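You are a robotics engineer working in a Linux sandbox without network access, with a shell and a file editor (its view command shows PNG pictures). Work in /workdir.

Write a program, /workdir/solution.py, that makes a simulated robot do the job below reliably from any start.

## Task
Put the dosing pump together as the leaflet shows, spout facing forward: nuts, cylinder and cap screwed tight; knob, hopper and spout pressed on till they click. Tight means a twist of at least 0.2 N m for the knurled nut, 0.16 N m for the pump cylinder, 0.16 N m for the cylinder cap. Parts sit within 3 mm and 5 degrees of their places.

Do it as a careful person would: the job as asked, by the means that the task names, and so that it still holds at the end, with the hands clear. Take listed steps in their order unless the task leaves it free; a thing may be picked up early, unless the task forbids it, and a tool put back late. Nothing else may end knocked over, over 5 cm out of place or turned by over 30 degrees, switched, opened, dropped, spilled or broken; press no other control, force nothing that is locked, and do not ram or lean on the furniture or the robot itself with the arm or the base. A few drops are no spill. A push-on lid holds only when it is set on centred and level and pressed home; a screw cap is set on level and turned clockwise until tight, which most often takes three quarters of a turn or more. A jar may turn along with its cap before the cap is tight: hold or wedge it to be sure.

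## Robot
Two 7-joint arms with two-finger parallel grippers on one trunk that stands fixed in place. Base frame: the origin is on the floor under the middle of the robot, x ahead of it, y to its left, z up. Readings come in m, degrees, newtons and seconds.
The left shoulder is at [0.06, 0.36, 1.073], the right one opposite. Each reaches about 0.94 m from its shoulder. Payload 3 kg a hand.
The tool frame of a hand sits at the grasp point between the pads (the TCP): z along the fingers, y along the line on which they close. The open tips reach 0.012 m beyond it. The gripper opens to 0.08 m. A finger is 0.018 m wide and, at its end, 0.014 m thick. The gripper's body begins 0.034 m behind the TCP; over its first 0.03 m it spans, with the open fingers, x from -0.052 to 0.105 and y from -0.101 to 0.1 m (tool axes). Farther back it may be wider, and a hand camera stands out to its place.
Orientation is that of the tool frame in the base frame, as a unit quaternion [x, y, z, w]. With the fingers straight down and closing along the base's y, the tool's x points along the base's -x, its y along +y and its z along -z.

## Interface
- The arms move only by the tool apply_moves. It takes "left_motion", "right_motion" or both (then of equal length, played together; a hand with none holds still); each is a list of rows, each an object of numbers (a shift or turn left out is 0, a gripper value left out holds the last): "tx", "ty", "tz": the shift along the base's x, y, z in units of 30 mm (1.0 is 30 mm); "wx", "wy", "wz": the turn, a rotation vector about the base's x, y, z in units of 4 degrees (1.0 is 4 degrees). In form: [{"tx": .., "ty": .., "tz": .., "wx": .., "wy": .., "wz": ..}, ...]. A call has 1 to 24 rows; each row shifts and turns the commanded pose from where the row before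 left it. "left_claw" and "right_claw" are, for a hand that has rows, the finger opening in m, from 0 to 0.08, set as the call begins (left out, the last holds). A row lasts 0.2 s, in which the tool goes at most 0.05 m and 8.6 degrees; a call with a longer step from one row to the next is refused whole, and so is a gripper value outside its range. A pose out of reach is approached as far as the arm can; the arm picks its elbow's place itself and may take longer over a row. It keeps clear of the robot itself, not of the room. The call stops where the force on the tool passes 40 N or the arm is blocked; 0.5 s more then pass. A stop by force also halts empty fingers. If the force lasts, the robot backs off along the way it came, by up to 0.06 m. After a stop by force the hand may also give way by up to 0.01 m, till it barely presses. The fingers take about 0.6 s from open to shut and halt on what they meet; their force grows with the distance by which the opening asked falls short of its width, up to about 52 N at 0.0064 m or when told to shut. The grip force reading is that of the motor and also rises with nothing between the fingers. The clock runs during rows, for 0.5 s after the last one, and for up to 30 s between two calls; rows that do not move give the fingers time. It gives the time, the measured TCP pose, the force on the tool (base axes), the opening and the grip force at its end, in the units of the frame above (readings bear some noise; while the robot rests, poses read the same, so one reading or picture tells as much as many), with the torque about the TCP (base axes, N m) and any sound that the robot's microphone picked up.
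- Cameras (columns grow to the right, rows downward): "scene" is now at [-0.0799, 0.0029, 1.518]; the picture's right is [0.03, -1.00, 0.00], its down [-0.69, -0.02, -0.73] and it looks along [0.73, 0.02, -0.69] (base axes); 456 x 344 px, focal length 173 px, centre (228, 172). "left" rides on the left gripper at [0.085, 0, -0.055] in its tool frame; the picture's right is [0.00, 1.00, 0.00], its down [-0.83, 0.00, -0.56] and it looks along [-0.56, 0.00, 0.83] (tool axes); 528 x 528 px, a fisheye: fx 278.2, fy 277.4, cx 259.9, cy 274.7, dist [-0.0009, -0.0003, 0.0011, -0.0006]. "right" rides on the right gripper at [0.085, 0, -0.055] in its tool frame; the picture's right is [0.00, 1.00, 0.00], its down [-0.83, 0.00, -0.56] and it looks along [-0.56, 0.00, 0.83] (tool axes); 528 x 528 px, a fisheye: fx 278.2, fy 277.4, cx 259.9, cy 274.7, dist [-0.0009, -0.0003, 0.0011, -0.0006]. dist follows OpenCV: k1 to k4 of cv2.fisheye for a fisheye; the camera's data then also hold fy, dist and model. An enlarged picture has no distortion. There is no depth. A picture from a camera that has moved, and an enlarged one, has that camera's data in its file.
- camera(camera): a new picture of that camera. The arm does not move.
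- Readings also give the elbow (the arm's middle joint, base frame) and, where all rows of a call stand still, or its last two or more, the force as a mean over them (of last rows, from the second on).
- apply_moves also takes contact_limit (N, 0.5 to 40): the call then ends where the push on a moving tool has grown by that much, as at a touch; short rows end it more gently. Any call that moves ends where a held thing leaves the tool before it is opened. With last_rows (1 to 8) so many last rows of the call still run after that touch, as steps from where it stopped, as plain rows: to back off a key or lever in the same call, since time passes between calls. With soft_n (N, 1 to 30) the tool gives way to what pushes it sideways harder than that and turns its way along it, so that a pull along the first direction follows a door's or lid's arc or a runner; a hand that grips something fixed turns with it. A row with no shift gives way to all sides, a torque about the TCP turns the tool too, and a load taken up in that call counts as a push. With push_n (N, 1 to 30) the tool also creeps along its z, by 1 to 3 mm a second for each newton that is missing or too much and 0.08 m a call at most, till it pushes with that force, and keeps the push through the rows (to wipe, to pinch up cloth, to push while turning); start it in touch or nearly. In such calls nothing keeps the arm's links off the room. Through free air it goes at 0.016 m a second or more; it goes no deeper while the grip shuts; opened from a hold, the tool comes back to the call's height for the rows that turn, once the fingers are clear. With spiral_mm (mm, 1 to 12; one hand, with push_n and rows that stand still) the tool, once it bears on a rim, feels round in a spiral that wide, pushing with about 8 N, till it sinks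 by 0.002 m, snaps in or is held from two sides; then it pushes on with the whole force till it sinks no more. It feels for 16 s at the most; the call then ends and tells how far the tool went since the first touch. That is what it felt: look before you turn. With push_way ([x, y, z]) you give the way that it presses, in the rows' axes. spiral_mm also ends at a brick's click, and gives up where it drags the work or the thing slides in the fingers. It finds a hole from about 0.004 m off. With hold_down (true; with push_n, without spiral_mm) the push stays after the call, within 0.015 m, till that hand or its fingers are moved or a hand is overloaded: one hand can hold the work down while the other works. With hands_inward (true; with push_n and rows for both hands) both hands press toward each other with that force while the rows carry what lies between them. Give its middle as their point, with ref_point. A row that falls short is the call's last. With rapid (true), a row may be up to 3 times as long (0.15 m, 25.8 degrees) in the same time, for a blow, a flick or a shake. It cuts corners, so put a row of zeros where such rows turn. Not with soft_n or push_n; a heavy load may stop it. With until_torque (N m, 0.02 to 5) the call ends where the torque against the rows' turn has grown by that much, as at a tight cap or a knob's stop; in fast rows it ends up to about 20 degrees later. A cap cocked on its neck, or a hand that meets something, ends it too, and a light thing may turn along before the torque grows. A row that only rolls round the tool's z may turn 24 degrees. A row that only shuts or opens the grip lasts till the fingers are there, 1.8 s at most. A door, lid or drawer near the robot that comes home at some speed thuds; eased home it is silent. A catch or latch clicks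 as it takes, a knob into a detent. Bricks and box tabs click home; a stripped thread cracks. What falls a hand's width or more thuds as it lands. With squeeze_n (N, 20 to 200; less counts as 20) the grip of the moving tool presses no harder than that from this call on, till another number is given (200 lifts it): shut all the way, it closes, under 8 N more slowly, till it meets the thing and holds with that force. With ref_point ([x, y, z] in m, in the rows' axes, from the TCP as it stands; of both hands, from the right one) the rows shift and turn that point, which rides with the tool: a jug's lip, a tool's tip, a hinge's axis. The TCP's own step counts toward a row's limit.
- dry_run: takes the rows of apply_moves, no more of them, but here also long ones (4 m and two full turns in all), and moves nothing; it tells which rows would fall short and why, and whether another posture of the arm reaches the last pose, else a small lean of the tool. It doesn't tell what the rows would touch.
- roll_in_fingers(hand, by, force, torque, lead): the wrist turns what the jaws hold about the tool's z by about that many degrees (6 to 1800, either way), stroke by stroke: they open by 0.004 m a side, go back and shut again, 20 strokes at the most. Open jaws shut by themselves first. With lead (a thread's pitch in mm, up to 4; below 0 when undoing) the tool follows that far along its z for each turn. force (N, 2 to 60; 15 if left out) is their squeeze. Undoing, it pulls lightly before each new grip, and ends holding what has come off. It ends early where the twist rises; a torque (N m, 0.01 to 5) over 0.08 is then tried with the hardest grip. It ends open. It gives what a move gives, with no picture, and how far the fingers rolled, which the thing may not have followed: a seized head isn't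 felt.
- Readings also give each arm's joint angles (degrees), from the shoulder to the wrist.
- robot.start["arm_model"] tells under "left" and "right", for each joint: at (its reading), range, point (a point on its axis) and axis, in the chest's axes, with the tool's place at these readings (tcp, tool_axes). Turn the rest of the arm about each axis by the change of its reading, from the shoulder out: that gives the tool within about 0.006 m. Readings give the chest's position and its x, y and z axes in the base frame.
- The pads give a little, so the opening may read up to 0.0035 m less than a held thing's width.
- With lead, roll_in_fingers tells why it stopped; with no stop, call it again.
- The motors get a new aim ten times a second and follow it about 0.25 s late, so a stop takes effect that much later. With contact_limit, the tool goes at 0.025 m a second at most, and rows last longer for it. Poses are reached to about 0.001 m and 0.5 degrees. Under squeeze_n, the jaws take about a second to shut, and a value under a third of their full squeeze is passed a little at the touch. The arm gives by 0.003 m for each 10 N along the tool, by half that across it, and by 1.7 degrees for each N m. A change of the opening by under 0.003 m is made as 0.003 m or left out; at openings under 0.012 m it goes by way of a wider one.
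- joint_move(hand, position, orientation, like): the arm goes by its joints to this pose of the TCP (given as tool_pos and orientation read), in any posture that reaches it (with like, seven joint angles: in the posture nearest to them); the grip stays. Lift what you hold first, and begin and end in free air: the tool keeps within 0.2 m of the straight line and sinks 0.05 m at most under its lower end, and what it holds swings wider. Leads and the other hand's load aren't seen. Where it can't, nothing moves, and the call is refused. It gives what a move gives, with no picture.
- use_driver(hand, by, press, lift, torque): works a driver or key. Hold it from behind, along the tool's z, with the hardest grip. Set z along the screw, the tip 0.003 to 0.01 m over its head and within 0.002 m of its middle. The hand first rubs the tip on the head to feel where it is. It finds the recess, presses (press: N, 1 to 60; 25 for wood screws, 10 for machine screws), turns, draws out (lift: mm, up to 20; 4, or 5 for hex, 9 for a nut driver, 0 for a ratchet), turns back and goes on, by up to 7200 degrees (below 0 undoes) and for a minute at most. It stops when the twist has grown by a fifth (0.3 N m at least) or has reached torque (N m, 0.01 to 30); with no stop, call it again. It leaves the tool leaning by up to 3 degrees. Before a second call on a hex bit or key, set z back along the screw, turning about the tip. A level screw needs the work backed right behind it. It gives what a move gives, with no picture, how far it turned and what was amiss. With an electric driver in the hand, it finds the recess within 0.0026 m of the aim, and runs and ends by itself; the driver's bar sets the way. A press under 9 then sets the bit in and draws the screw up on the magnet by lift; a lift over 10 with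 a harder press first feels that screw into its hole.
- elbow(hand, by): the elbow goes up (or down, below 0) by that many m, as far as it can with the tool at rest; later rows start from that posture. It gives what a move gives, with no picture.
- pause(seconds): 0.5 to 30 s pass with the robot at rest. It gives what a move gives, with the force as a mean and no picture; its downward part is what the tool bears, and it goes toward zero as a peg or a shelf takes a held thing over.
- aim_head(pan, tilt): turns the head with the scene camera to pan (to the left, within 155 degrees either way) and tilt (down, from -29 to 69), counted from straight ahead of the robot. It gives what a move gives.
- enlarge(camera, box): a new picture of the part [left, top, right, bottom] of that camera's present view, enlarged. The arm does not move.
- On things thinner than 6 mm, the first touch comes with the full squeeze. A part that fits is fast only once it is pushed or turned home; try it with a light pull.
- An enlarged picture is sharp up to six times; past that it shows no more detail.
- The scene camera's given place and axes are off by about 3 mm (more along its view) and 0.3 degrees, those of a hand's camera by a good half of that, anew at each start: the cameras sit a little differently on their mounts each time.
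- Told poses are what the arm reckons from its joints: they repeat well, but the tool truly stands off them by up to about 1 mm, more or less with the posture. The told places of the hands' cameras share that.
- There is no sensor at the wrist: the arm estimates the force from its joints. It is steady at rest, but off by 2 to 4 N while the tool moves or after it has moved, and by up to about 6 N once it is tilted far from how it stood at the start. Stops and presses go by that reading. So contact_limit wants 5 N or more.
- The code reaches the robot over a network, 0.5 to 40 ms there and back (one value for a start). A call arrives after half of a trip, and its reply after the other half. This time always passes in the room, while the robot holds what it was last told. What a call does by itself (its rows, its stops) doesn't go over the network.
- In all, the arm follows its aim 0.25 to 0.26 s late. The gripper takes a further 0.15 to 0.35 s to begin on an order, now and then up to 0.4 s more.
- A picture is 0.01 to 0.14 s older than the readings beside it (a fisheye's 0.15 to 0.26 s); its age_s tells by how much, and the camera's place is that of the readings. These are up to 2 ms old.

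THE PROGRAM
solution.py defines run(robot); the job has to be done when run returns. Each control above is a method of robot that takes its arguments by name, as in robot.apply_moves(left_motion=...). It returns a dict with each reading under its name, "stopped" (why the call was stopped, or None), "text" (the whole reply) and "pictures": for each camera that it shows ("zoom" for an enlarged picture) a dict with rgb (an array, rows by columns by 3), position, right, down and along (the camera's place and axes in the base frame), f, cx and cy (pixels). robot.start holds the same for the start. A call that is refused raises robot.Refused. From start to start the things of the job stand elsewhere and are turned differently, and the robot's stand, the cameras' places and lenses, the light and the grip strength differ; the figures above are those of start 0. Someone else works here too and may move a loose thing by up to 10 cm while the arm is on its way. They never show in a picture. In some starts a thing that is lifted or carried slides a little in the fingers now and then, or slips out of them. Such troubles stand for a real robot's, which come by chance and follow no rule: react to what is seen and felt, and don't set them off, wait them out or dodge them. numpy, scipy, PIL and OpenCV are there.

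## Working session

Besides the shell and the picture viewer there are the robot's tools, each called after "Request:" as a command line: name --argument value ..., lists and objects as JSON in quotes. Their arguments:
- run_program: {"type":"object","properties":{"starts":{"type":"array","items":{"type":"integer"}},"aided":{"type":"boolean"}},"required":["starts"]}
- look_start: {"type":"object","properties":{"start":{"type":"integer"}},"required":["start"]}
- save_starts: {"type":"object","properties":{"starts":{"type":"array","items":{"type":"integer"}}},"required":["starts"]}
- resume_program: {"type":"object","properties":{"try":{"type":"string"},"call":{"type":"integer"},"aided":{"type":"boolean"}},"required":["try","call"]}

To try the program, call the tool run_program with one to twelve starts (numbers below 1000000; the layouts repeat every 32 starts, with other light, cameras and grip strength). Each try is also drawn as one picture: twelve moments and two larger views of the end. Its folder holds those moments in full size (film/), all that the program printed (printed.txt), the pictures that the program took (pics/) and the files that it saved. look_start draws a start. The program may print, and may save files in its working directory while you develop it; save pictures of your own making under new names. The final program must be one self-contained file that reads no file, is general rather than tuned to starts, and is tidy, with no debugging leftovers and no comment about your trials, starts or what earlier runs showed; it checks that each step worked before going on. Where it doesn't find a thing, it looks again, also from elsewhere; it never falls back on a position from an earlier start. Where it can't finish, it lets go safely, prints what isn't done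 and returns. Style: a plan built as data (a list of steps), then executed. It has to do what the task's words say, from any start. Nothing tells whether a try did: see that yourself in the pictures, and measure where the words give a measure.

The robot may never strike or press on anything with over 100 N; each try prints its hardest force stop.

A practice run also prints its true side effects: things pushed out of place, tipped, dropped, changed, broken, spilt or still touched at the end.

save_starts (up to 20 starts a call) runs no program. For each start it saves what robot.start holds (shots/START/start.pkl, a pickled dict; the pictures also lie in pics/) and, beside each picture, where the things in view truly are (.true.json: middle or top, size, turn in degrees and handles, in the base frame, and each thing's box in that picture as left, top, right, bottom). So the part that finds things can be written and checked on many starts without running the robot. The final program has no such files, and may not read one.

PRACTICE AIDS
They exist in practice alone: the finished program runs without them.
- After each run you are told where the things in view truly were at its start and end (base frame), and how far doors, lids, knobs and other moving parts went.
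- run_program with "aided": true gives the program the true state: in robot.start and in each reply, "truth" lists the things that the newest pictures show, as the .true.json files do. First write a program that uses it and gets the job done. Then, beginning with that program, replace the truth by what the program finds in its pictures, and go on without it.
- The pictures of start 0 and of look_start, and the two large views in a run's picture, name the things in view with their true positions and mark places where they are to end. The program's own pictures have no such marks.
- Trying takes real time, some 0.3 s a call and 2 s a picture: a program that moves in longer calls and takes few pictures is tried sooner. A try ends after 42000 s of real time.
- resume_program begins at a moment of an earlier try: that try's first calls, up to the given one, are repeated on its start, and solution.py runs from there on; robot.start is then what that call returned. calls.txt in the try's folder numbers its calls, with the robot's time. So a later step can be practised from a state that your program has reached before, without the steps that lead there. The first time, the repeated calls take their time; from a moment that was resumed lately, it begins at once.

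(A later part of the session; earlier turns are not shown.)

```bash
cd /workdir && cut -c1-300 runs/028_start0/log.txt | sed -n 141,275p
```

```text
[  75  125.1]   R apply r4 dt1.4  [613.1, -45.4, 834.9] y27 l-0 q7 8 ez1.29 F [-1.0, 2.3, -0.8] w32.9
[  76  125.1] picture 26 right closeup f975
[  76  125.1]     fit stand sup 0.73 col 0.00 at [641.7, 1.1, 740.0] yaw 57.9 tilt 0.0 shift [-0.2, 0.2, 0.0] | err [-0.3, 1.1] z 0.0 yaw 0.9 tilt 0
[  76  125.1]     fit seat sup 0.90 col 1.00 at [612.2, -45.7, 766.2] yaw 27.9 tilt 0.2 shift [-0.3, -0.2, 0.2] | err [0.2, 0.4] z 0.2 yaw 0.0 tilt 0
[  76  125.1] >>> Done: setting the seat in on the IN side
[  76  125.1] === step 4: setting the seat in on the OUT side   cpu 14 wall 322
[  77  127.6]   R apply r9 dt2.5 {'claw': 0.045} [710.2, -202.9, 814.3] y-0 l0 q7 16 ez1.26 F [-1.2, 0.2, 0.4] w44.9
[  78  127.6] picture 27 right closeup f905
[  78  127.6]     fit seat sup 0.93 col 1.00 at [710.6, -203.3, 745.0] yaw -0.0 tilt 0.0 shift [1.1, -0.1, -0.0] | err [0.6, 0.7] z -0.0 yaw 0.0 tilt 0
[  79  130.0]   R apply r2 dt2.4 {'contact_limit': 8} [709.9, -202.3, 769.1] y-0 l0 q7 16 ez1.23 F [-0.6, 0.4, 0.5] w44.9
[  80  132.1]   R apply r2 dt2.1 {'squeeze_n': 30, 'claw': 0.0} [709.9, -202.4, 769.1] y-0 l0 q7 16 ez1.23 F [-0.8, 0.1, 0.6] w23.1
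[  81  133.2]   R apply r3 dt1.1  [709.4, -202.3, 788.9] y-0 l0 q7 16 ez1.25 F [-1.2, 0.9, -1.3] w23.3
[  82  136.6]   R apply r14 dt3.4  [669.2, 48.3, 833.0] y13 l1 q7 25 ez1.22 F [-0.3, 2.4, -0.2] w23.1
[  83  136.6] picture 28 right closeup f890
[  83  136.6]     fit seat sup 0.83 col 0.98 at [669.8, 48.2, 808.9] yaw 12.6 tilt 0.3 shift [-0.2, -0.2, -0.0] | err [0.7, 0.2] z -0.1 yaw 0.0 tilt 0
[  84  136.6] picture 29 right closeup f795
[  84  136.6]     fit stand sup 0.62 col 0.00 at [641.7, 0.6, 740.0] yaw 57.0 tilt 0.0 shift [-0.0, -0.5, -0.0] | err [-0.3, 0.6] z -0.0 yaw 0.0 tilt 0
[  85  137.9]   R apply r3 dt1.3  [670.0, 47.1, 812.6] y12 l1 q7 26 ez1.21 F [1.8, 0.6, -0.3] w23.1
[  86  138.8]   R apply r2 dt0.9  [671.7, 47.2, 812.7] y12 l1 q7 26 ez1.20 F [0.1, 1.8, -1.1] w23.1
[  87  139.8]   R apply r2 dt1.0  [671.4, 47.3, 813.8] y11 l1 q7 26 ez1.20 F [-0.2, 1.2, -0.4] w23.1
[  88  141.1]   R apply r2 dt1.3 {'contact_limit': 9} [671.2, 46.7, 797.2] y11 l1 q7 26 ez1.20 F [-2.3, 0.7, 1.4] w23.1
[  89  142.1]   R apply r1 dt1.0 {'claw': 0.0331} [671.2, 46.7, 797.3] y11 l1 q7 26 ez1.20 F [-2.1, 0.7, 1.5] w33.1
[  90  143.4]   R apply r4 dt1.3  [671.1, 46.8, 832.4] y11 l1 q7 26 ez1.22 F [0.6, 1.3, -0.3] w33.1
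[  91  143.4] picture 30 right closeup f953
[  91  143.4]     fit stand sup 0.57 col 0.00 at [641.5, 0.5, 740.0] yaw 57.1 tilt 0.0 shift [-0.2, -0.1, -0.0] | err [-0.5, 0.5] z -0.0 yaw 0.1 tilt 0
[  91  143.4]     fit seat sup 0.93 col 1.00 at [671.5, 46.6, 766.5] yaw 12.1 tilt 0.5 shift [0.1, -0.1, 0.5] | err [-0.4, 0.6] z 0.5 yaw 0.0 tilt 0
[  91  143.4] >>> Done: setting the seat in on the OUT side
[  91  143.4] === step 5: setting the ball in on the IN side   cpu 15 wall 373
[  92  146.8]   R apply r14 dt3.4 {'claw': 0.035} [644.8, -211.3, 808.6] y-15 l0 q7 30 ez1.30 F [-1.5, 0.3, -0.8] w36.1
[  93  146.8] picture 31 right closeup f987
[  93  146.8]     fit ball sup 0.83 col 0.56 at [645.1, -212.1, 745.0] yaw 0.0 tilt 0.0 shift [-0.3, 0.1, -0.0] | err [0.1, -0.1] z -0.0 yaw 0.0 tilt 0
[  93  146.8]     fit ball sup 0.59 col 0.68 at [639.9, -210.1, 745.0] yaw 0.0 tilt 0.0 shift [2.5, 1.1, -0.0] | err [-5.1, 1.9] z -0.0 yaw 0.0 tilt 0
[  94  149.2]   R apply r2 dt2.4 {'contact_limit': 8} [645.1, -211.1, 763.2] y-15 l0 q7 30 ez1.27 F [-0.3, 0.8, -0.3] w36.1
[  95  151.4]   R apply r2 dt2.2 {'squeeze_n': 20, 'claw': 0.0} [645.1, -211.1, 763.0] y-15 l0 q7 30 ez1.27 F [-0.5, 0.7, -0.4] w14.4
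[  96  152.5]   R apply r3 dt1.1  [644.5, -211.1, 783.5] y-15 l0 q7 30 ez1.28 F [1.2, 1.3, -3.0] w14.4
[  97  155.2]   R apply r11 dt2.7  [611.0, -44.7, 830.0] y-3 l0 q7 35 ez1.29 F [0.1, 3.1, 0.5] w14.4
[  98  155.2] picture 32 right closeup f1056
[  98  155.2]     fit ball sup 0.63 col 0.22 at [611.7, -44.5, 812.0] yaw 12.3 tilt 0.2 shift [0.3, 0.2, 0.0] | err [0.7, 0.5] z 0.0 yaw 0.0 tilt 2
[  99  155.2] picture 33 right closeup f793
[  99  155.2]     fit stand sup 0.78 col 0.00 at [642.1, 0.6, 740.0] yaw 56.8 tilt 0.0 shift [0.6, 0.1, -0.0] | err [0.1, 0.6] z -0.0 yaw -0.2 tilt 0
[ 100  156.6]   R apply r3 dt1.4  [611.2, -45.1, 810.0] y-3 l0 q7 36 ez1.28 F [0.2, 0.9, 0.0] w14.4
[ 101  157.5]   R apply r2 dt0.9  [611.2, -45.1, 810.0] y-3 l0 q7 36 ez1.28 F [0.2, 0.9, 0.1] w14.4
[ 102  158.4]   R apply r2 dt0.9  [610.9, -46.2, 810.3] y-3 l0 q7 36 ez1.28 F [0.3, 1.3, 0.3] w14.4
[ 103  159.4]   R apply r2 dt1.0 {'contact_limit': 9} [611.1, -46.0, 802.9] y-3 l0 q7 36 ez1.27 F [-1.0, 0.1, 0.1] w14.4
[ 104  160.5]   R apply r1 dt1.1 {'claw': 0.0244} [611.2, -46.0, 802.9] y-3 l0 q7 36 ez1.27 F [-0.9, 0.1, 0.2] w24.4
[ 105  161.9]   R apply r4 dt1.4  [611.2, -46.0, 838.2] y-3 l0 q7 36 ez1.29 F [-0.5, 1.7, -0.7] w24.4
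[ 106  161.9] picture 34 right closeup f1090
[ 106  161.9]     fit stand sup 0.78 col 0.00 at [642.5, 0.2, 740.0] yaw 56.5 tilt 0.0 shift [0.4, -0.4, -0.0] | err [0.5, 0.2] z -0.0 yaw -0.5 tilt 0
[ 106  161.9]     fit ball sup 0.39 col 0.96 at [612.1, -45.9, 770.2] yaw 11.5 tilt 0.2 shift [-0.0, -0.2, -1.8] | err [0.1, 0.1] z -1.8 yaw 0.0 tilt 3
[ 106  161.9] >>> Done: setting the ball in on the IN side
[ 106  161.9] === step 6: setting the ball in on the OUT side   cpu 15 wall 415
[ 107  165.3]   R apply r14 dt3.4 {'claw': 0.035} [654.1, -287.5, 808.7] y-30 l0 q7 34 ez1.30 F [-0.8, 1.5, 0.8] w35.4
[ 108  165.3] picture 35 right closeup f886
[ 108  165.3]     fit ball sup 0.80 col 0.73 at [655.4, -287.6, 745.0] yaw 0.0 tilt 0.0 shift [-0.2, 0.8, -0.0] | err [0.4, 0.4] z -0.0 yaw 0.0 tilt 0
[ 108  165.3]     fit ball sup 0.56 col 0.69 at [650.4, -284.5, 745.0] yaw -0.0 tilt 0.0 shift [1.9, -0.1, 0.0] | err [-4.6, 3.5] z -0.0 yaw 0.0 tilt 0
[ 109  167.8]   R apply r2 dt2.5 {'contact_limit': 8} [655.3, -288.0, 763.6] y-30 l0 q7 34 ez1.27 F [-1.1, 0.7, -0.1] w35.4
[ 110  169.9]   R apply r2 dt2.1 {'squeeze_n': 20, 'claw': 0.0} [655.2, -287.6, 763.6] y-30 l0 q7 34 ez1.27 F [-0.6, 0.8, 0.0] w14.4
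[ 111  171.0]   R apply r3 dt1.1  [655.1, -287.6, 783.4] y-30 l0 q7 34 ez1.28 F [-1.7, 1.7, -0.3] w14.4
[ 112  174.9]   R apply r17 dt3.9  [672.4, 45.8, 830.3] y-4 l0 q7 39 ez1.21 F [-1.1, 1.2, -0.8] w14.4
[ 113  174.9] picture 36 right closeup f953
[ 113  174.9]     fit ball sup 0.64 col 0.71 at [672.1, 46.3, 811.7] yaw 26.5 tilt 0.2 shift [-0.5, 0.5, -0.0] | err [0.1, 0.3] z -0.3 yaw 0.0 tilt 0
[ 114  174.9] picture 37 right closeup f794
[ 114  174.9]     fit stand sup 0.75 col 0.00 at [642.5, 0.6, 740.0] yaw 57.2 tilt 0.0 shift [-0.0, 0.4, 0.0] | err [0.5, 0.6] z 0.0 yaw 0.2 tilt 0
[ 115  176.3]   R apply r3 dt1.4  [672.1, 46.7, 810.4] y-3 l0 q7 39 ez1.20 F [-0.9, 2.2, -2.4] w14.4
[ 116  177.2]   R apply r2 dt0.9  [671.9, 46.2, 810.2] y-3 l0 q7 39 ez1.20 F [-2.2, 2.5, -2.0] w14.4
[ 117  178.1]   R apply r2 dt0.9  [673.3, 46.7, 811.0] y-3 l0 q7 38 ez1.20 F [-0.8, -1.4, 0.1] w14.4
[ 118  179.2]   R apply r2 dt1.1 {'contact_limit': 9} [673.3, 46.8, 804.0] y-3 l0 q7 38 ez1.20 F [-0.9, 2.3, 0.5] w14.4
[ 119  180.1]   R apply r1 dt0.9 {'claw': 0.0244} [673.1, 46.5, 803.9] y-3 l0 q7 38 ez1.20 F [-1.3, 1.5, -0.5] w24.4
[ 120  181.4]   R apply r4 dt1.3  [673.2, 46.4, 838.6] y-3 l0 q7 38 ez1.22 F [0.2, 0.7, 0.3] w24.4
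[ 121  181.4] picture 38 right closeup f976
[ 121  181.4]     fit stand sup 0.71 col 0.00 at [643.0, 0.2, 740.0] yaw 57.9 tilt 0.0 shift [0.6, -0.4, 0.0] | err [1.0, 0.2] z 0.0 yaw 0.9 tilt 0
[ 121  181.4]     fit ball sup 0.56 col 0.47 at [672.2, 46.3, 771.5] yaw 27.9 tilt 0.4 shift [-0.0, -0.5, -0.5] | err [0.2, -0.8] z 1.5 yaw 0.0 tilt 9
[ 121  181.4] >>> Done: setting the ball in on the OUT side
[ 121  181.4] === step 7: setting the gasket in   cpu 15 wall 475
[ 122  186.5]   R apply r22 dt5.1  [498.9, -420.8, 999.3] y-44 l0 q7 39 ez1.40 F [-1.5, 1.0, -1.1] w24.4
[ 123  190.6]   L apply r18 dt4.1 {'claw': 0.064} [735.9, 382.5, 874.8] y-164 l-0 q7 -163 ez1.28 F [-0.7, -0.5, 0.4] w63.6
[ 124  190.6] picture 39 left closeup f310
[ 124  190.6]     fit gasket sup 0.90 col 1.00 at [734.1, 381.7, 756.9] yaw 16.1 tilt 0.0 shift [-1.2, 0.6, -0.2] | err [0.1, -0.3] z -0.1 yaw 0.1 tilt 0
[ 125  191.9]   L apply r3 dt1.3  [734.7, 381.4, 800.4] y-164 l0 q7 -162 ez1.25 F [1.3, -1.7, -0.1] w63.6
[ 126  193.8]   L apply r2 dt1.9 {'contact_limit': 8} [734.3, 380.8, 765.3] y-164 l0 q7 -163 ez1.23 F [-0.4, -0.9, 1.4] w63.6
[ 127  195.7]   L apply r2 dt1.9 {'squeeze_n': 20, 'claw': 0.0} [734.1, 380.8, 765.1] y-164 l0 q7 -163 ez1.23 F [-0.4, -1.0, 1.2] w47.4
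[ 128  197.0]   L apply r3 dt1.3  [733.8, 381.5, 785.5] y-164 l0 q7 -163 ez1.24 F [-1.5, -0.7, 0.9] w47.4
[ 129  200.8]   L apply r16 dt3.8  [545.8, 61.0, 852.2] y-122 l0 q7 -89 ez1.33 F [-1.4, -0.5, -0.2] w47.4
[ 130  200.8] picture 40 left closeup f221
[ 130  200.8]     fit gasket sup 0.78 col 0.98 at [546.0, 61.2, 843.9] yaw 57.7 tilt 0.6 shift [0.0, 0.1, -0.4] | err [-0.0, -0.8] z 0.9 yaw -0.3 tilt 0
[ 131  200.8] picture 41 left closeup f192
[ 131  200.8]     fit stand sup 0.55 col 0.00 at [641.3, 0.2, 740.0] yaw 57.3 tilt 0.0 shift [-1.7, -0.0, -0.0] | err [-0.7, 0.2] z -0.0 yaw 0.3 tilt 0
[ 132  202.8]   L apply r4 dt2.0  [641.2, -0.3, 846.9] y-123 l-0 q7 -89 ez1.26 F [0.8, -0.7, -0.7] w36.2 stopped in row 4 (left hand): the held thing left the tool; the commanded pose is now the measured one
[ 132  202.8] >>> Setback in setting the gasket in: stopped in row 4 (left hand): the held thing left the tool; the commanded pose is now the measured one
[ 133  203.7]   L apply r1 dt0.9 {'claw': 0.0482} [641.1, -0.2, 846.8] y-123 l-0 q7 -89 ez1.26 F [0.8, -0.7, -0.5] w48.2
[ 134  205.8]   L apply r3 dt2.1 {'contact_limit': 20} [640.8, -0.9, 876.3] y-123 l-0 q7 -89 ez1.28 F [-0.6, -2.5, -0.2] w48.2
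[ 135  210.6]   L apply r21 dt4.8 {'claw': 0.08} [600.5, -0.0, 1009.8] y0 l0 q7 30 ez1.34 F [0.8, -1.7, 0.7] w80.0
[ 136  210.6] picture 42 left view f278
[ 136  210.6]     fit stand sup 0.58 col 0.00 at [642.9, -0.3, 739.7] yaw 57.1 tilt 0.0 shift [-0.9, 1.9, -0.3] | err [0.9, -0.3] z -0.3 yaw 0.1 tilt 0
[ 136  210.6]     fit stand sup 0.17 col 0.00 at [632.8, 14.9, 740.0] yaw 39.2 tilt 0.0 shift [-8.5, -7.8, -0.0] | err [-9.2, 14.9] z -0.0 yaw -17.8 tilt 0
[ 137  214.0]   L apply r5 dt3.4 {'claw': 0.08} [619.3, 49.0, 1009.6] y-0 l0 q7 26 ez1.34 F [-0.4, -2.0, -0.1] w80.0
[ 138  214.0] picture 43 left view f278
[ 138  214.0]     fit stand sup 0.59 col 0.00 at [643.0, -0.3, 739.6] yaw 57.1 tilt 0.0 shift [-2.0, -0.3, -0.4] | err [1.0, -0.3] z -0.4 yaw 0.1 tilt 0
[ 139  219.3]   L apply r15 dt5.3  [499.0, 419.5, 1000.1] y37 l0 q7 36 ez1.40 F [-1.1, -0.7, 0.3] w80.0
[ 140  222.3]   R apply r12 dt3.0 {'claw': 0.08} [621.0, -199.4, 1010.5] y-0 l0 q7 16 ez1.37 F [0.0, -0.7, 0.6] w80.0
[ 141  222.3] picture 44 right view f278
[ 142  226.6]   R apply r11 dt4.3 {'claw': 0.08} [725.1, 8.7, 1009.7] y0 l-0 q7 30 ez1.24 F [-0.4, 0.4, -0.8] w80.0
[ 143  226.6] picture 45 right view f278
[ 143  226.6]     fit stand sup 0.06 col 0.00 at [776.1, 44.4, 740.0] yaw -122.8 tilt 0.0 shift [1.1, -0.6, 0.0] | err [134.1, 44.4] z 0.0 yaw -179.8 tilt 0
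[ 144  231.1]   R apply r11 dt4.5 {'claw': 0.08} [800.7, -199.5, 1010.1] y-0 l0 q7 12 ez1.24 F [-1.1, 1.6, -0.1] w80.0
[ 145  231.1] picture 46 right view f278
[ 145  231.1]     fit stand sup 0.13 col 0.00 at [842.8, -289.8, 740.0] yaw -82.4 tilt 0.0 shift [7.8, 0.2, -0.0] | err [200.8, -289.8] z -0.0 yaw -139.4 tilt 0
[ 145  231.1]     fit stand sup 0.13 col 0.00 at [797.4, -268.5, 739.9] yaw -59.4 tilt 0.0 shift [-5.1, 4.0, -0.1] | err [155.4, -268.5] z -0.1 yaw -116.4 tilt 0
[ 146  236.5]   R apply r15 dt5.4  [500.3, -419.4, 1000.0] y-20 l0 q7 14 ez1.40 F [1.2, 1.2, 0.0] w80.0
[ 147  238.8]   L apply r9 dt2.3 {'claw': 0.08} [619.1, 298.5, 1010.0] y-0 l0 q7 4 ez1.38 F [0.7, -0.9, 0.6] w80.0
[ 148  238.8] picture 47 left view f278
[ 148  238.8]     fit stand sup 0.15 col 0.00 at [767.8, 339.6, 740.0] yaw 16.1 tilt 0.0 shift [5.3, -2.9, 0.0] | err [125.8, 339.6] z 0.0 yaw -40.9 tilt 0
[ 148  238.8]     fit stand sup 0.12 col 0.00 at [731.5, 328.7, 740.0] yaw 18.7 tilt 0.0 shift [-6.0, -6.3, -0.0] | err [89.5, 328.7] z -0.0 yaw -38.3 tilt 0
[ 148  238.8]     fit stand sup 0.09 col 0.00 at [662.5, 322.7, 740.0] yaw 105.7 tilt 0.0 shift [5.0, -7.3, 0.0] | err [20.5, 322.7] z 0.0 yaw 48.7 tilt 0
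[ 149  242.9]   L apply r8 dt4.1 {'claw': 0.08} [800.1, 300.7, 1009.5] y-0 l0 q7 -3 ez1.26 F [0.5, -1.0, -0.8] w80.0
[ 150  242.9] picture 48 left view f278
[ 150  242.9]     fit stand sup 0.13 col 0.00 at [759.0, 338.8, 740.0] yaw 16.0 tilt 0.0 shift [1.5, -3.7, 0.0] | err [117.0, 338.8] z 0.0 yaw -41.0 tilt 0
[ 150  242.9]     fit stand sup 0.10 col 0.00 at [728.2, 326.1, 740.0] yaw 19.3 tilt 0.0 shift [-6.8, -3.9, -0.0] | err [86.2, 326.1] z -0.0 yaw -37.7 tilt 0
[ 151  248.3]   L apply r15 dt5.4  [500.0, 421.2, 999.8] y12 l-0 q7 12 ez1.40 F [-0.4, -1.9, -0.6] w80.0
[ 152  250.7]   R apply r9 dt2.4 {'claw': 0.08} [620.4, -449.0, 1010.2] y-0 l-0 q7 -10 ez1.38 F [-1.2, 0.5, 0.0] w80.0
[ 153  250.7] picture 49 right view f278
[ 153  250.7]     fit stand sup 0.27 col 0.00 at [827.5, -272.9, 740.1] yaw 96.4 tilt 0.0 shift [-0.0, 7.1, 0.1] | err [185.5, -272.9] z 0.1 yaw 39.4 tilt 0
[ 154  254.5]   R apply r8 dt3.8 {'claw': 0.08} [800.6, -448.7, 1010.3] y0 l0 q7 -10 ez1.26 F [1.1, 0.9, -0.5] w80.0
[ 155  254.5] picture 50 right view f278
[ 155  254.5]     fit stand sup 0.11 col 0.00 at [860.0, -320.5, 740.0] yaw -172.4 tilt 0.0 shift [-2.5, 7.0, 0.0] | err [218.0, -320.5] z 0.0 yaw 130.6 tilt 0
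[ 155  254.5]     fit stand sup 0.14 col 0.00 at [832.1, -280.5, 739.9] yaw 96.3 tilt 0.0 shift [-0.4, -0.5, -0.1] | err [190.1, -280.5] z -0.1 yaw 39.3 tilt 0
[ 156  259.3]   R apply r12 dt4.8  [500.7, -419.5, 1000.0] y-0 l-0 q7 -5 ez1.40 F [-0.4, 2.1, -0.4] w80.0
[ 157  261.6]   L apply r9 dt2.3 {'claw': 0.08} [620.9, 551.1, 1009.6] y-0 l0 q7 -26 ez1.36 F [-1.2, -1.2, 0.7] w80.0
[ 158  261.6] picture 51 left view f278
[ 158  261.6]     fit stand sup 0.08 col 0.00 at [640.6, 699.2, 740.0] yaw -179.4 tilt 0.0 shift [-6.9, 4.2, 0.0] | err [-1.4, 699.2] z 0.0 yaw 123.6 tilt 0
[ 158  261.6]     fit stand sup 0.07 col 0.00 at [615.2, 687.1, 740.0] yaw 178.8 tilt 0.0 shift [-2.3, -7.9, 0.0] | err [-26.8, 687.1] z 0.0 yaw 121.8 tilt 0
[ 158  261.6]     fit stand sup 0.08 col 0.00 at [681.1, 685.7, 740.0] yaw -179.8 tilt 0.0 shift [-6.4, -9.3, 0.0] | err [39.1, 685.7] z 0.0 yaw 123.2 tilt 0
[ 159  265.7]   L apply r8 dt4.1 {'claw': 0.08} [796.2, 550.1, 1009.8] y-0 l0 q7 -24 ez1.23 F [-0.7, -0.3, 0.7] w80.0
[ 160  265.7] picture 52 left view f278
[ 160  265.7]     fit stand sup 0.07 col 0.00 at [718.5, 685.6, 740.0] yaw 179.3 tilt 0.0 shift [-4.0, -9.4, -0.0] | err [76.5, 685.6] z -0.0 yaw 122.3 tilt 0
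```

View /workdir/runs/028_start0/film.png

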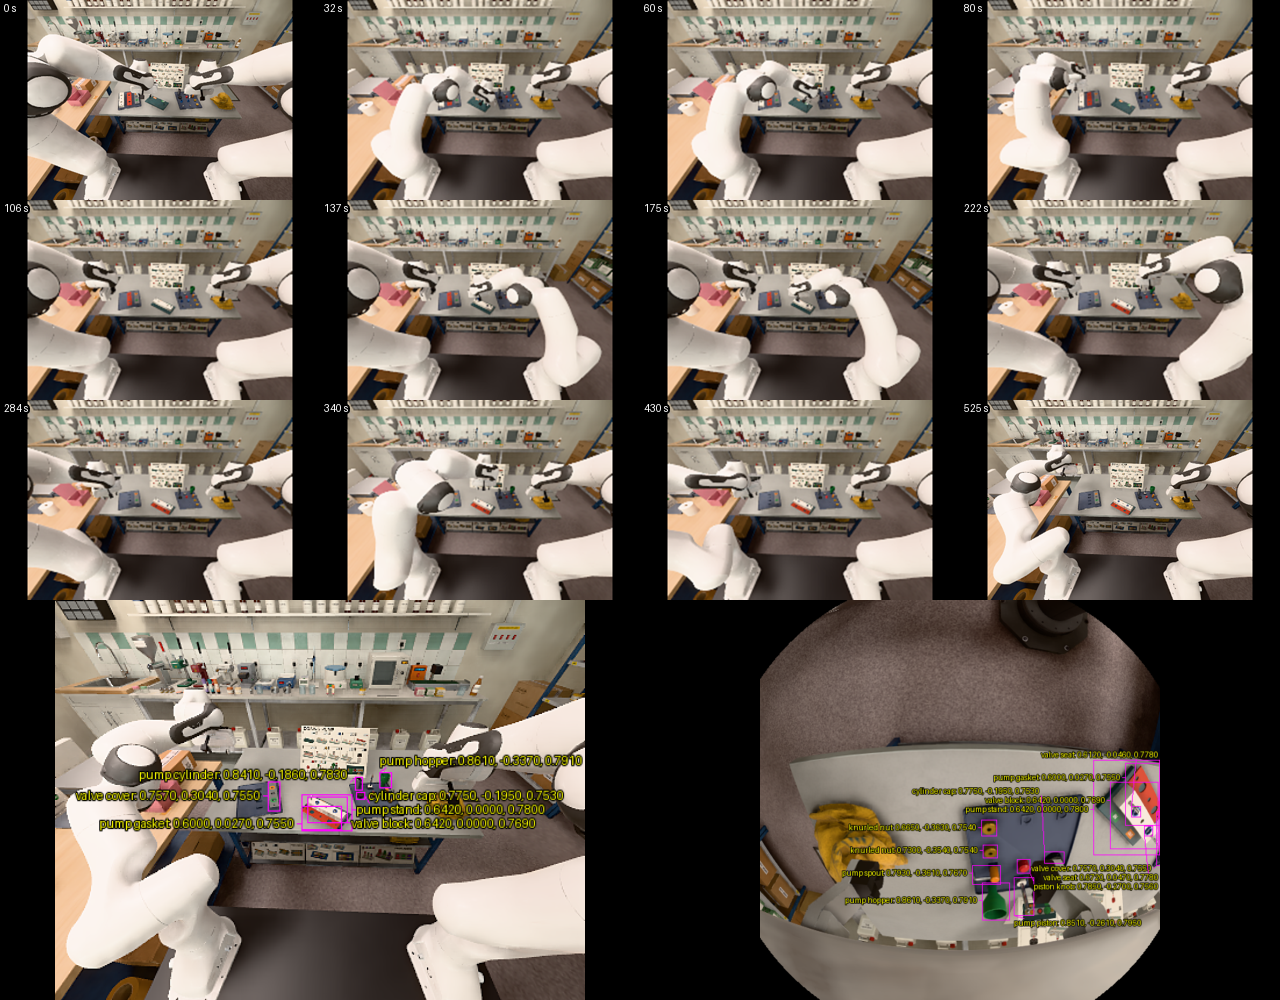

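```bash
cd /workdir && for s in 1 2 3; do echo "=== start $s"; n=$(grep -n "Setback" runs/028_start$s/log.txt | head -1 | cut -d: -f1); sed -n "$((n-22)),$((n+8))p" runs/028_start$s/log.txt | cut -c1-250; done
```

```text
=== start 1
[ 130  219.2]     fit gasket sup 0.81 col 0.99 at [662.6, -51.5, 781.9] yaw 177.9 tilt 0.5 shift [0.3, 0.0, -2.1] | err [-0.4, -0.5] z -0.1 yaw -0.1 tilt 1
[ 130  219.2] >>> Done: setting the gasket in
[ 130  219.2] === step 8: setting the cover in   cpu 15 wall 635
[ 131  222.9]   L apply r15 dt3.7 {'claw': 0.064} [773.5, 257.4, 875.7] y-13 l0 q7 -8 ez1.25 F [0.9, -0.2, 1.8] w64.3
[ 132  222.9] picture 41 left closeup f284
[ 132  222.9]     fit cover sup 0.90 col 0.98 at [774.2, 257.0, 744.7] yaw -12.8 tilt 0.0 shift [0.2, 0.0, -0.2] | err [0.2, -1.0] z -0.3 yaw 0.2 tilt 0
[ 133  224.2]   L apply r3 dt1.3  [775.1, 256.8, 801.3] y-13 l0 q7 -9 ez1.21 F [-0.3, 0.0, 1.0] w64.3
[ 134  226.1]   L apply r2 dt1.9 {'contact_limit': 8} [773.9, 256.8, 766.1] y-13 l0 q7 -9 ez1.19 F [0.9, 1.4, 0.7] w64.3
[ 135  227.6]   L apply r2 dt1.5 {'squeeze_n': 40, 'claw': 0.0} [773.9, 256.8, 766.2] y-13 l0 q7 -9 ez1.19 F [0.0, 1.3, 0.9] w47.9
[ 136  228.7]   L apply r3 dt1.1  [773.8, 257.2, 785.0] y-13 l-0 q7 -9 ez1.20 F [2.5, -0.8, -4.8] w47.9
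[ 137  232.0]   L apply r14 dt3.3  [667.0, 63.5, 865.3] y-3 l0 q7 20 ez1.28 F [0.5, -0.2, -4.2] w47.9
[ 138  232.0] picture 42 left closeup f216
[ 138  232.0]     fit cover sup 0.84 col 0.94 at [667.1, 63.5, 839.2] yaw -2.5 tilt 0.0 shift [-0.2, 0.1, -4.8] | err [0.1, -0.5] z -0.8 yaw -0.5 tilt 0
[ 139  232.0] picture 43 left closeup f191
[ 139  232.0]     fit stand sup 0.47 col 0.00 at [661.8, -49.8, 740.0] yaw -2.8 tilt 0.0 shift [-0.6, 1.7, -0.0] | err [-2.2, 1.2] z 2.0 yaw -0.8 tilt 1
[ 140  233.7]   L apply r4 dt1.7  [661.7, -50.6, 865.3] y-3 l0 q7 29 ez1.24 F [1.5, 1.2, -3.9] w47.9
[ 141  234.8]   L apply r3 dt1.1  [661.7, -50.1, 849.8] y-3 l0 q7 29 ez1.23 F [1.1, -0.8, -3.5] w47.9
[ 142  236.5]   L apply r3 dt1.7 {'contact_limit': 16} [662.5, -50.3, 836.2] y-3 l0 q7 29 ez1.22 F [4.0, -1.0, -6.6] w47.9 stopped in row 2 (left hand): the force on the tool changed by as much as was asked; the commanded pose now lies on the row's l
[ 143  240.4]   L apply r3 dt3.9 {'push_n': 8, 'push_way': [0, 0, -1], 'spiral_mm': 3} [664.1, -50.7, 822.9] y-3 l-2 q7 28 ez1.21 F [2.4, 0.3, 0.1] w47.9 the left tool went since the first touch: [0.0024, -0.0004, -0.0083] stopped in row 3 (left hand
[ 144  241.6]   L apply r2 dt1.2 {'contact_limit': 16} [664.1, -50.7, 822.9] y-3 l-2 q7 28 ez1.21 F [2.5, 0.5, 0.0] w47.9 stopped in row 2 (left hand): the force on the tool changed by as much as was asked; the commanded pose now lies on the row's li
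[ 145  246.1]   L apply r3 dt4.5 {'push_n': 8, 'push_way': [0, 0, -1], 'spiral_mm': 3} [663.7, -51.2, 821.5] y-2 l-2 q7 29 ez1.21 F [0.4, 1.1, -3.8] w47.9 the left tool went since the first touch: [-0.0003, -0.0005, -0.0014] stopped in row 3 (left ha
[ 146  248.2]   L apply r1 dt2.1 {'contact_limit': 25} [662.5, -49.6, 856.7] y-3 l0 q7 29 ez1.23 F [2.1, -0.8, -0.1] w31.9 stopped in row 1 (left hand): the held thing left the tool; the commanded pose is now the measured one
[ 146  248.2] >>> Setback in setting the cover in: stopped in row 1 (left hand): the held thing left the tool; the commanded pose is now the measured one
[ 147  249.8]   L apply r1 dt1.6 {'claw': 0.0439} [662.5, -49.5, 856.8] y-3 l0 q7 29 ez1.23 F [2.1, -0.8, 0.0] w43.9
[ 148  251.9]   L apply r3 dt2.1 {'contact_limit': 20} [662.4, -49.5, 887.1] y-3 l0 q7 29 ez1.25 F [1.4, 0.1, -1.3] w43.9
[ 149  254.2]   L apply r9 dt2.3 {'claw': 0.08} [621.4, -50.2, 1009.9] y-0 l0 q7 34 ez1.31 F [2.2, 1.0, 1.0] w79.9
[ 150  254.2] picture 44 left view f278
[ 150  254.2]     fit stand sup 0.33 col 0.00 at [662.6, -51.9, 739.8] yaw -3.0 tilt 0.0 shift [0.8, 0.4, -0.2] | err [-1.4, -0.9] z 1.8 yaw -1.0 tilt 1
[ 150  254.2]     fit stand sup 0.18 col 0.00 at [681.3, -52.6, 740.0] yaw -3.4 tilt 0.0 shift [-5.5, 2.2, -0.0] | err [17.3, -1.6] z 2.0 yaw -1.4 tilt 1
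[ 150  254.2]     fit stand sup 0.18 col 0.00 at [635.5, -50.2, 740.1] yaw -3.7 tilt 0.0 shift [-1.3, -0.4, 0.1] | err [-28.5, 0.8] z 2.1 yaw -1.7 tilt 1
[ 151  257.6]   L apply r5 dt3.4 {'claw': 0.08} [620.1, 50.3, 1010.3] y-0 l0 q7 27 ez1.34 F [0.6, 0.0, 0.5] w79.9
=== start 2
[  70  118.7]   R apply r2 dt0.9  [613.8, -54.8, 816.3] y21 l0 q7 15 ez1.28 F [-1.4, -0.3, -0.4] w23.2
[  71  120.0]   R apply r2 dt1.3 {'contact_limit': 9} [614.4, -54.3, 803.3] y21 l0 q7 15 ez1.28 F [1.7, 1.8, -0.1] w23.2
[  72  120.9]   R apply r1 dt0.9 {'claw': 0.0332} [613.4, -54.9, 802.0] y21 l-0 q7 15 ez1.27 F [-1.2, 0.8, -0.6] w33.3
[  73  122.3]   R apply r4 dt1.4  [613.5, -54.3, 837.1] y21 l0 q7 15 ez1.29 F [-2.1, 0.9, -0.6] w33.3
[  74  122.3] picture 26 right closeup f1005
[  74  122.3]     fit stand sup 0.56 col 0.00 at [660.4, -21.1, 740.0] yaw -142.3 tilt 0.0 shift [-1.4, 2.0, -0.0] | err [1.4, -0.1] z -0.0 yaw 1.7 tilt 0
[  74  122.3]     fit seat sup 0.93 col 1.00 at [617.5, -55.6, 763.3] yaw 22.7 tilt 0.9 shift [0.6, -0.9, -2.7] | err [3.6, -1.7] z -2.7 yaw 0.0 tilt 0
[  74  122.3] >>> Done: setting the seat in on the OUT side
[  74  122.3] === step 5: setting the ball in on the IN side   cpu 11 wall 355
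[  75  124.8]   R apply r9 dt2.5 {'claw': 0.035} [658.4, -209.9, 808.5] y0 l-0 q7 16 ez1.29 F [-2.2, 0.4, 0.4] w36.2
[  76  124.8] picture 27 right closeup f1079
[  76  124.8]     fit ball sup 0.77 col 0.63 at [655.3, -210.7, 745.0] yaw -0.0 tilt 0.0 shift [-0.2, 0.2, -0.0] | err [1.3, -2.7] z -0.0 yaw 0.0 tilt 0
[  76  124.8]     fit ball sup 0.62 col 0.67 at [650.7, -210.2, 745.0] yaw 0.0 tilt 0.0 shift [3.3, -0.2, -0.0] | err [-3.3, -2.2] z -0.0 yaw 0.0 tilt 0
[  77  127.4]   R apply r2 dt2.6 {'contact_limit': 8} [654.9, -210.6, 763.5] y0 l-0 q7 17 ez1.26 F [-1.7, -0.3, -0.9] w36.2
[  78  129.5]   R apply r2 dt2.1 {'squeeze_n': 20, 'claw': 0.0} [655.1, -210.6, 764.7] y-0 l0 q7 17 ez1.27 F [-1.1, 2.1, -0.1] w14.4
[  79  130.7]   R apply r3 dt1.2  [655.3, -211.2, 783.4] y-0 l0 q7 16 ez1.28 F [-0.6, 0.3, -0.6] w14.4
[  80  133.8]   R apply r13 dt3.1  [703.8, 12.1, 832.2] y22 l-0 q7 12 ez1.20 F [-0.2, -1.4, -1.2] w14.4
[  81  133.8] picture 28 right closeup f1169
[  81  133.8]     fit ball sup 0.60 col 0.15 at [702.5, 10.4, 812.5] yaw 22.3 tilt 0.1 shift [-1.5, -1.7, 0.0] | err [-0.5, -1.6] z -0.5 yaw 0.0 tilt 3
[  81  133.8]     fit ball sup 0.57 col 0.07 at [703.2, 6.0, 812.1] yaw 22.2 tilt 2.8 shift [-0.7, -6.0, -0.4] | err [-0.0, -6.2] z -0.9 yaw 0.0 tilt 3
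[  82  133.8] picture 29 right closeup f900
[  82  133.8]     fit stand sup 0.26 col 0.00 at [659.9, -25.0, 740.0] yaw -142.7 tilt 0.0 shift [-0.5, -3.9, 0.0] | err [0.9, -4.0] z 0.0 yaw 1.3 tilt 0
[  82  133.8] >>> Setback in setting the ball in on the IN side: the stand is not where it was
[  83  136.2]   R apply r3 dt2.4 {'contact_limit': 20} [703.5, 12.2, 862.9] y22 l0 q7 12 ez1.22 F [-0.4, -0.1, -0.8] w14.4
[  84  137.9]   R apply r6 dt1.7  [705.4, 13.9, 832.0] y22 l0 q7 12 ez1.20 F [-0.6, -0.2, -1.6] w14.4
[  85  137.9] picture 30 right closeup f1158
[  85  137.9]     fit ball sup 0.60 col 0.11 at [703.6, 11.9, 812.3] yaw 22.3 tilt 0.2 shift [-0.5, -0.3, -0.0] | err [-0.4, -2.1] z -0.7 yaw 0.0 tilt 3
[  86  137.9] picture 31 right closeup f890
[  86  137.9]     fit stand sup 0.26 col 0.00 at [660.0, -24.7, 740.0] yaw -142.5 tilt 0.0 shift [-0.4, -3.5, 0.0] | err [1.0, -3.7] z 0.0 yaw 1.5 tilt 0
[  86  137.9] >>> Setback in setting the ball in on the IN side: the stand is not where it was
[  87  140.3]   R apply r3 dt2.4 {'contact_limit': 20} [705.7, 13.2, 862.7] y22 l0 q7 12 ez1.21 F [-0.3, 0.2, -1.4] w14.4
=== start 3
[  91  148.3]     fit ball sup 0.58 col 0.69 at [615.2, 98.0, 812.7] yaw 21.3 tilt 0.3 shift [-0.8, -0.7, -0.0] | err [-0.8, -1.0] z -0.3 yaw 0.0 tilt 1
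[  92  148.3] picture 31 right closeup f791
[  92  148.3]     fit stand sup 0.69 col 0.00 at [659.2, 64.1, 740.0] yaw -38.7 tilt 0.0 shift [-0.3, -0.4, -0.0] | err [0.2, 0.1] z -0.0 yaw -0.7 tilt 0
[  93  149.6]   R apply r3 dt1.3  [616.8, 98.7, 811.8] y21 l0 q7 23 ez1.22 F [0.1, 0.5, 1.3] w14.4 stops so far: 1, the hardest at 40 N
[  94  150.6]   R apply r2 dt1.0  [616.6, 99.7, 810.7] y21 l0 q7 23 ez1.21 F [0.2, 0.4, 1.5] w14.4 stops so far: 1, the hardest at 40 N
[  95  151.5]   R apply r2 dt0.9  [617.6, 98.6, 810.6] y21 l0 q7 23 ez1.21 F [0.3, 1.2, 1.6] w14.4 stops so far: 1, the hardest at 40 N
[  96  152.4]   R apply r2 dt0.9 {'contact_limit': 9} [617.6, 98.8, 805.1] y21 l0 q7 23 ez1.21 F [0.0, 1.2, 1.1] w14.4 stops so far: 1, the hardest at 40 N
[  97  153.4]   R apply r1 dt1.0 {'claw': 0.0244} [617.6, 98.9, 805.1] y21 l0 q7 23 ez1.21 F [0.1, 1.2, 1.0] w24.3 stops so far: 1, the hardest at 40 N
[  98  154.7]   R apply r4 dt1.3  [617.5, 98.5, 839.7] y21 l0 q7 23 ez1.23 F [0.5, 0.8, 0.3] w24.3 stops so far: 1, the hardest at 40 N
[  99  154.7] picture 32 right closeup f1187
[  99  154.7]     fit stand sup 0.78 col 0.00 at [659.4, 64.1, 740.0] yaw -38.9 tilt 0.0 shift [0.2, 0.0, -0.0] | err [0.4, 0.1] z -0.0 yaw -0.9 tilt 0
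[  99  154.7]     fit ball sup 0.57 col 0.56 at [616.9, 98.0, 771.1] yaw 21.1 tilt 0.6 shift [0.3, -0.7, -0.9] | err [-0.0, -1.1] z -0.9 yaw 0.0 tilt 1
[  99  154.7] >>> Done: setting the ball in on the IN side
[  99  154.7] === step 6: setting the ball in on the OUT side   cpu 13 wall 432
[ 100  158.1]   R apply r14 dt3.4 {'claw': 0.035} [655.1, -206.1, 809.3] y-15 l0 q7 29 ez1.29 F [-0.3, 1.1, 0.9] w35.3 stops so far: 1, the hardest at 40 N
[ 101  158.1] picture 33 right closeup f995
[ 101  158.1]     fit ball sup 0.74 col 0.54 at [653.8, -206.2, 745.0] yaw 0.0 tilt 0.0 shift [-0.3, 0.1, -0.0] | err [-0.2, -0.2] z -0.0 yaw 0.0 tilt 0
[ 101  158.1]     fit ball sup 0.57 col 0.61 at [648.3, -204.2, 745.0] yaw 0.0 tilt 0.0 shift [2.2, 0.1, -0.0] | err [-5.7, 1.8] z -0.0 yaw 0.0 tilt 0
[ 102  160.6]   R apply r2 dt2.5 {'contact_limit': 8} [653.4, -205.9, 764.1] y-15 l0 q7 29 ez1.26 F [0.1, 1.2, 1.4] w35.3 stops so far: 1, the hardest at 40 N
[ 103  162.7]   R apply r2 dt2.1 {'squeeze_n': 20, 'claw': 0.0} [653.4, -206.0, 764.2] y-15 l0 q7 29 ez1.26 F [0.2, 1.2, 1.4] w14.4 stops so far: 1, the hardest at 40 N
[ 104  163.8]   R apply r3 dt1.1  [653.6, -206.1, 784.3] y-15 l0 q7 29 ez1.28 F [0.5, 0.2, 0.4] w14.4 stops so far: 1, the hardest at 40 N
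[ 105  165.8]   R apply r13 dt2.0  [685.8, -48.1, 831.0] y-0 l-0 q7 29 ez1.25 F [1.0, -0.1, 0.9] w6.5 stops so far: 1, the hardest at 40 N stopped in row 9 (right hand): the held thing left the tool; the commanded pose is now the measured one
[ 105  165.8] >>> Setback in setting the ball in on the OUT side: stopped in row 9 (right hand): the held thing left the tool; the commanded pose is now the measured one
[ 106  166.9]   R apply r1 dt1.1 {'claw': 0.0185} [686.0, -47.6, 830.8] y0 l-0 q7 28 ez1.24 F [0.3, 0.8, 1.2] w18.2 stops so far: 1, the hardest at 40 N
[ 107  169.0]   R apply r3 dt2.1 {'contact_limit': 20} [686.0, -46.7, 860.9] y0 l-0 q7 28 ez1.26 F [0.3, 0.8, 2.3] w18.2 stops so far: 1, the hardest at 40 N
[ 108  172.2]   R apply r13 dt3.2 {'claw': 0.08} [619.3, 64.0, 1009.5] y0 l0 q7 39 ez1.30 F [-0.4, 0.4, 0.8] w80.2 stops so far: 1, the hardest at 40 N
[ 109  172.2] picture 34 right view f278
[ 109  172.2]     fit stand sup 0.61 col 0.00 at [660.7, 63.9, 740.0] yaw -38.4 tilt 0.0 shift [1.2, -0.2, 0.0] | err [1.7, -0.1] z 0.0 yaw -0.4 tilt 0
[ 109  172.2]     fit stand sup 0.21 col 0.00 at [677.1, 51.0, 740.1] yaw -38.4 tilt 0.0 shift [-2.3, 4.4, 0.1] | err [18.1, -13.0] z 0.1 yaw -0.4 tilt 0
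[ 109  172.2]     fit stand sup 0.26 col 0.00 at [646.4, 75.3, 740.1] yaw -38.6 tilt 0.0 shift [6.9, -6.4, 0.1] | err [-12.6, 11.3] z 0.1 yaw -0.6 tilt 0
[ 110  176.3]   R apply r8 dt4.1 {'claw': 0.08} [645.9, -47.6, 1009.9] y0 l0 q7 29 ez1.33 F [1.1, 1.6, 0.3] w80.2 stops so far: 1, the hardest at 40 N
```

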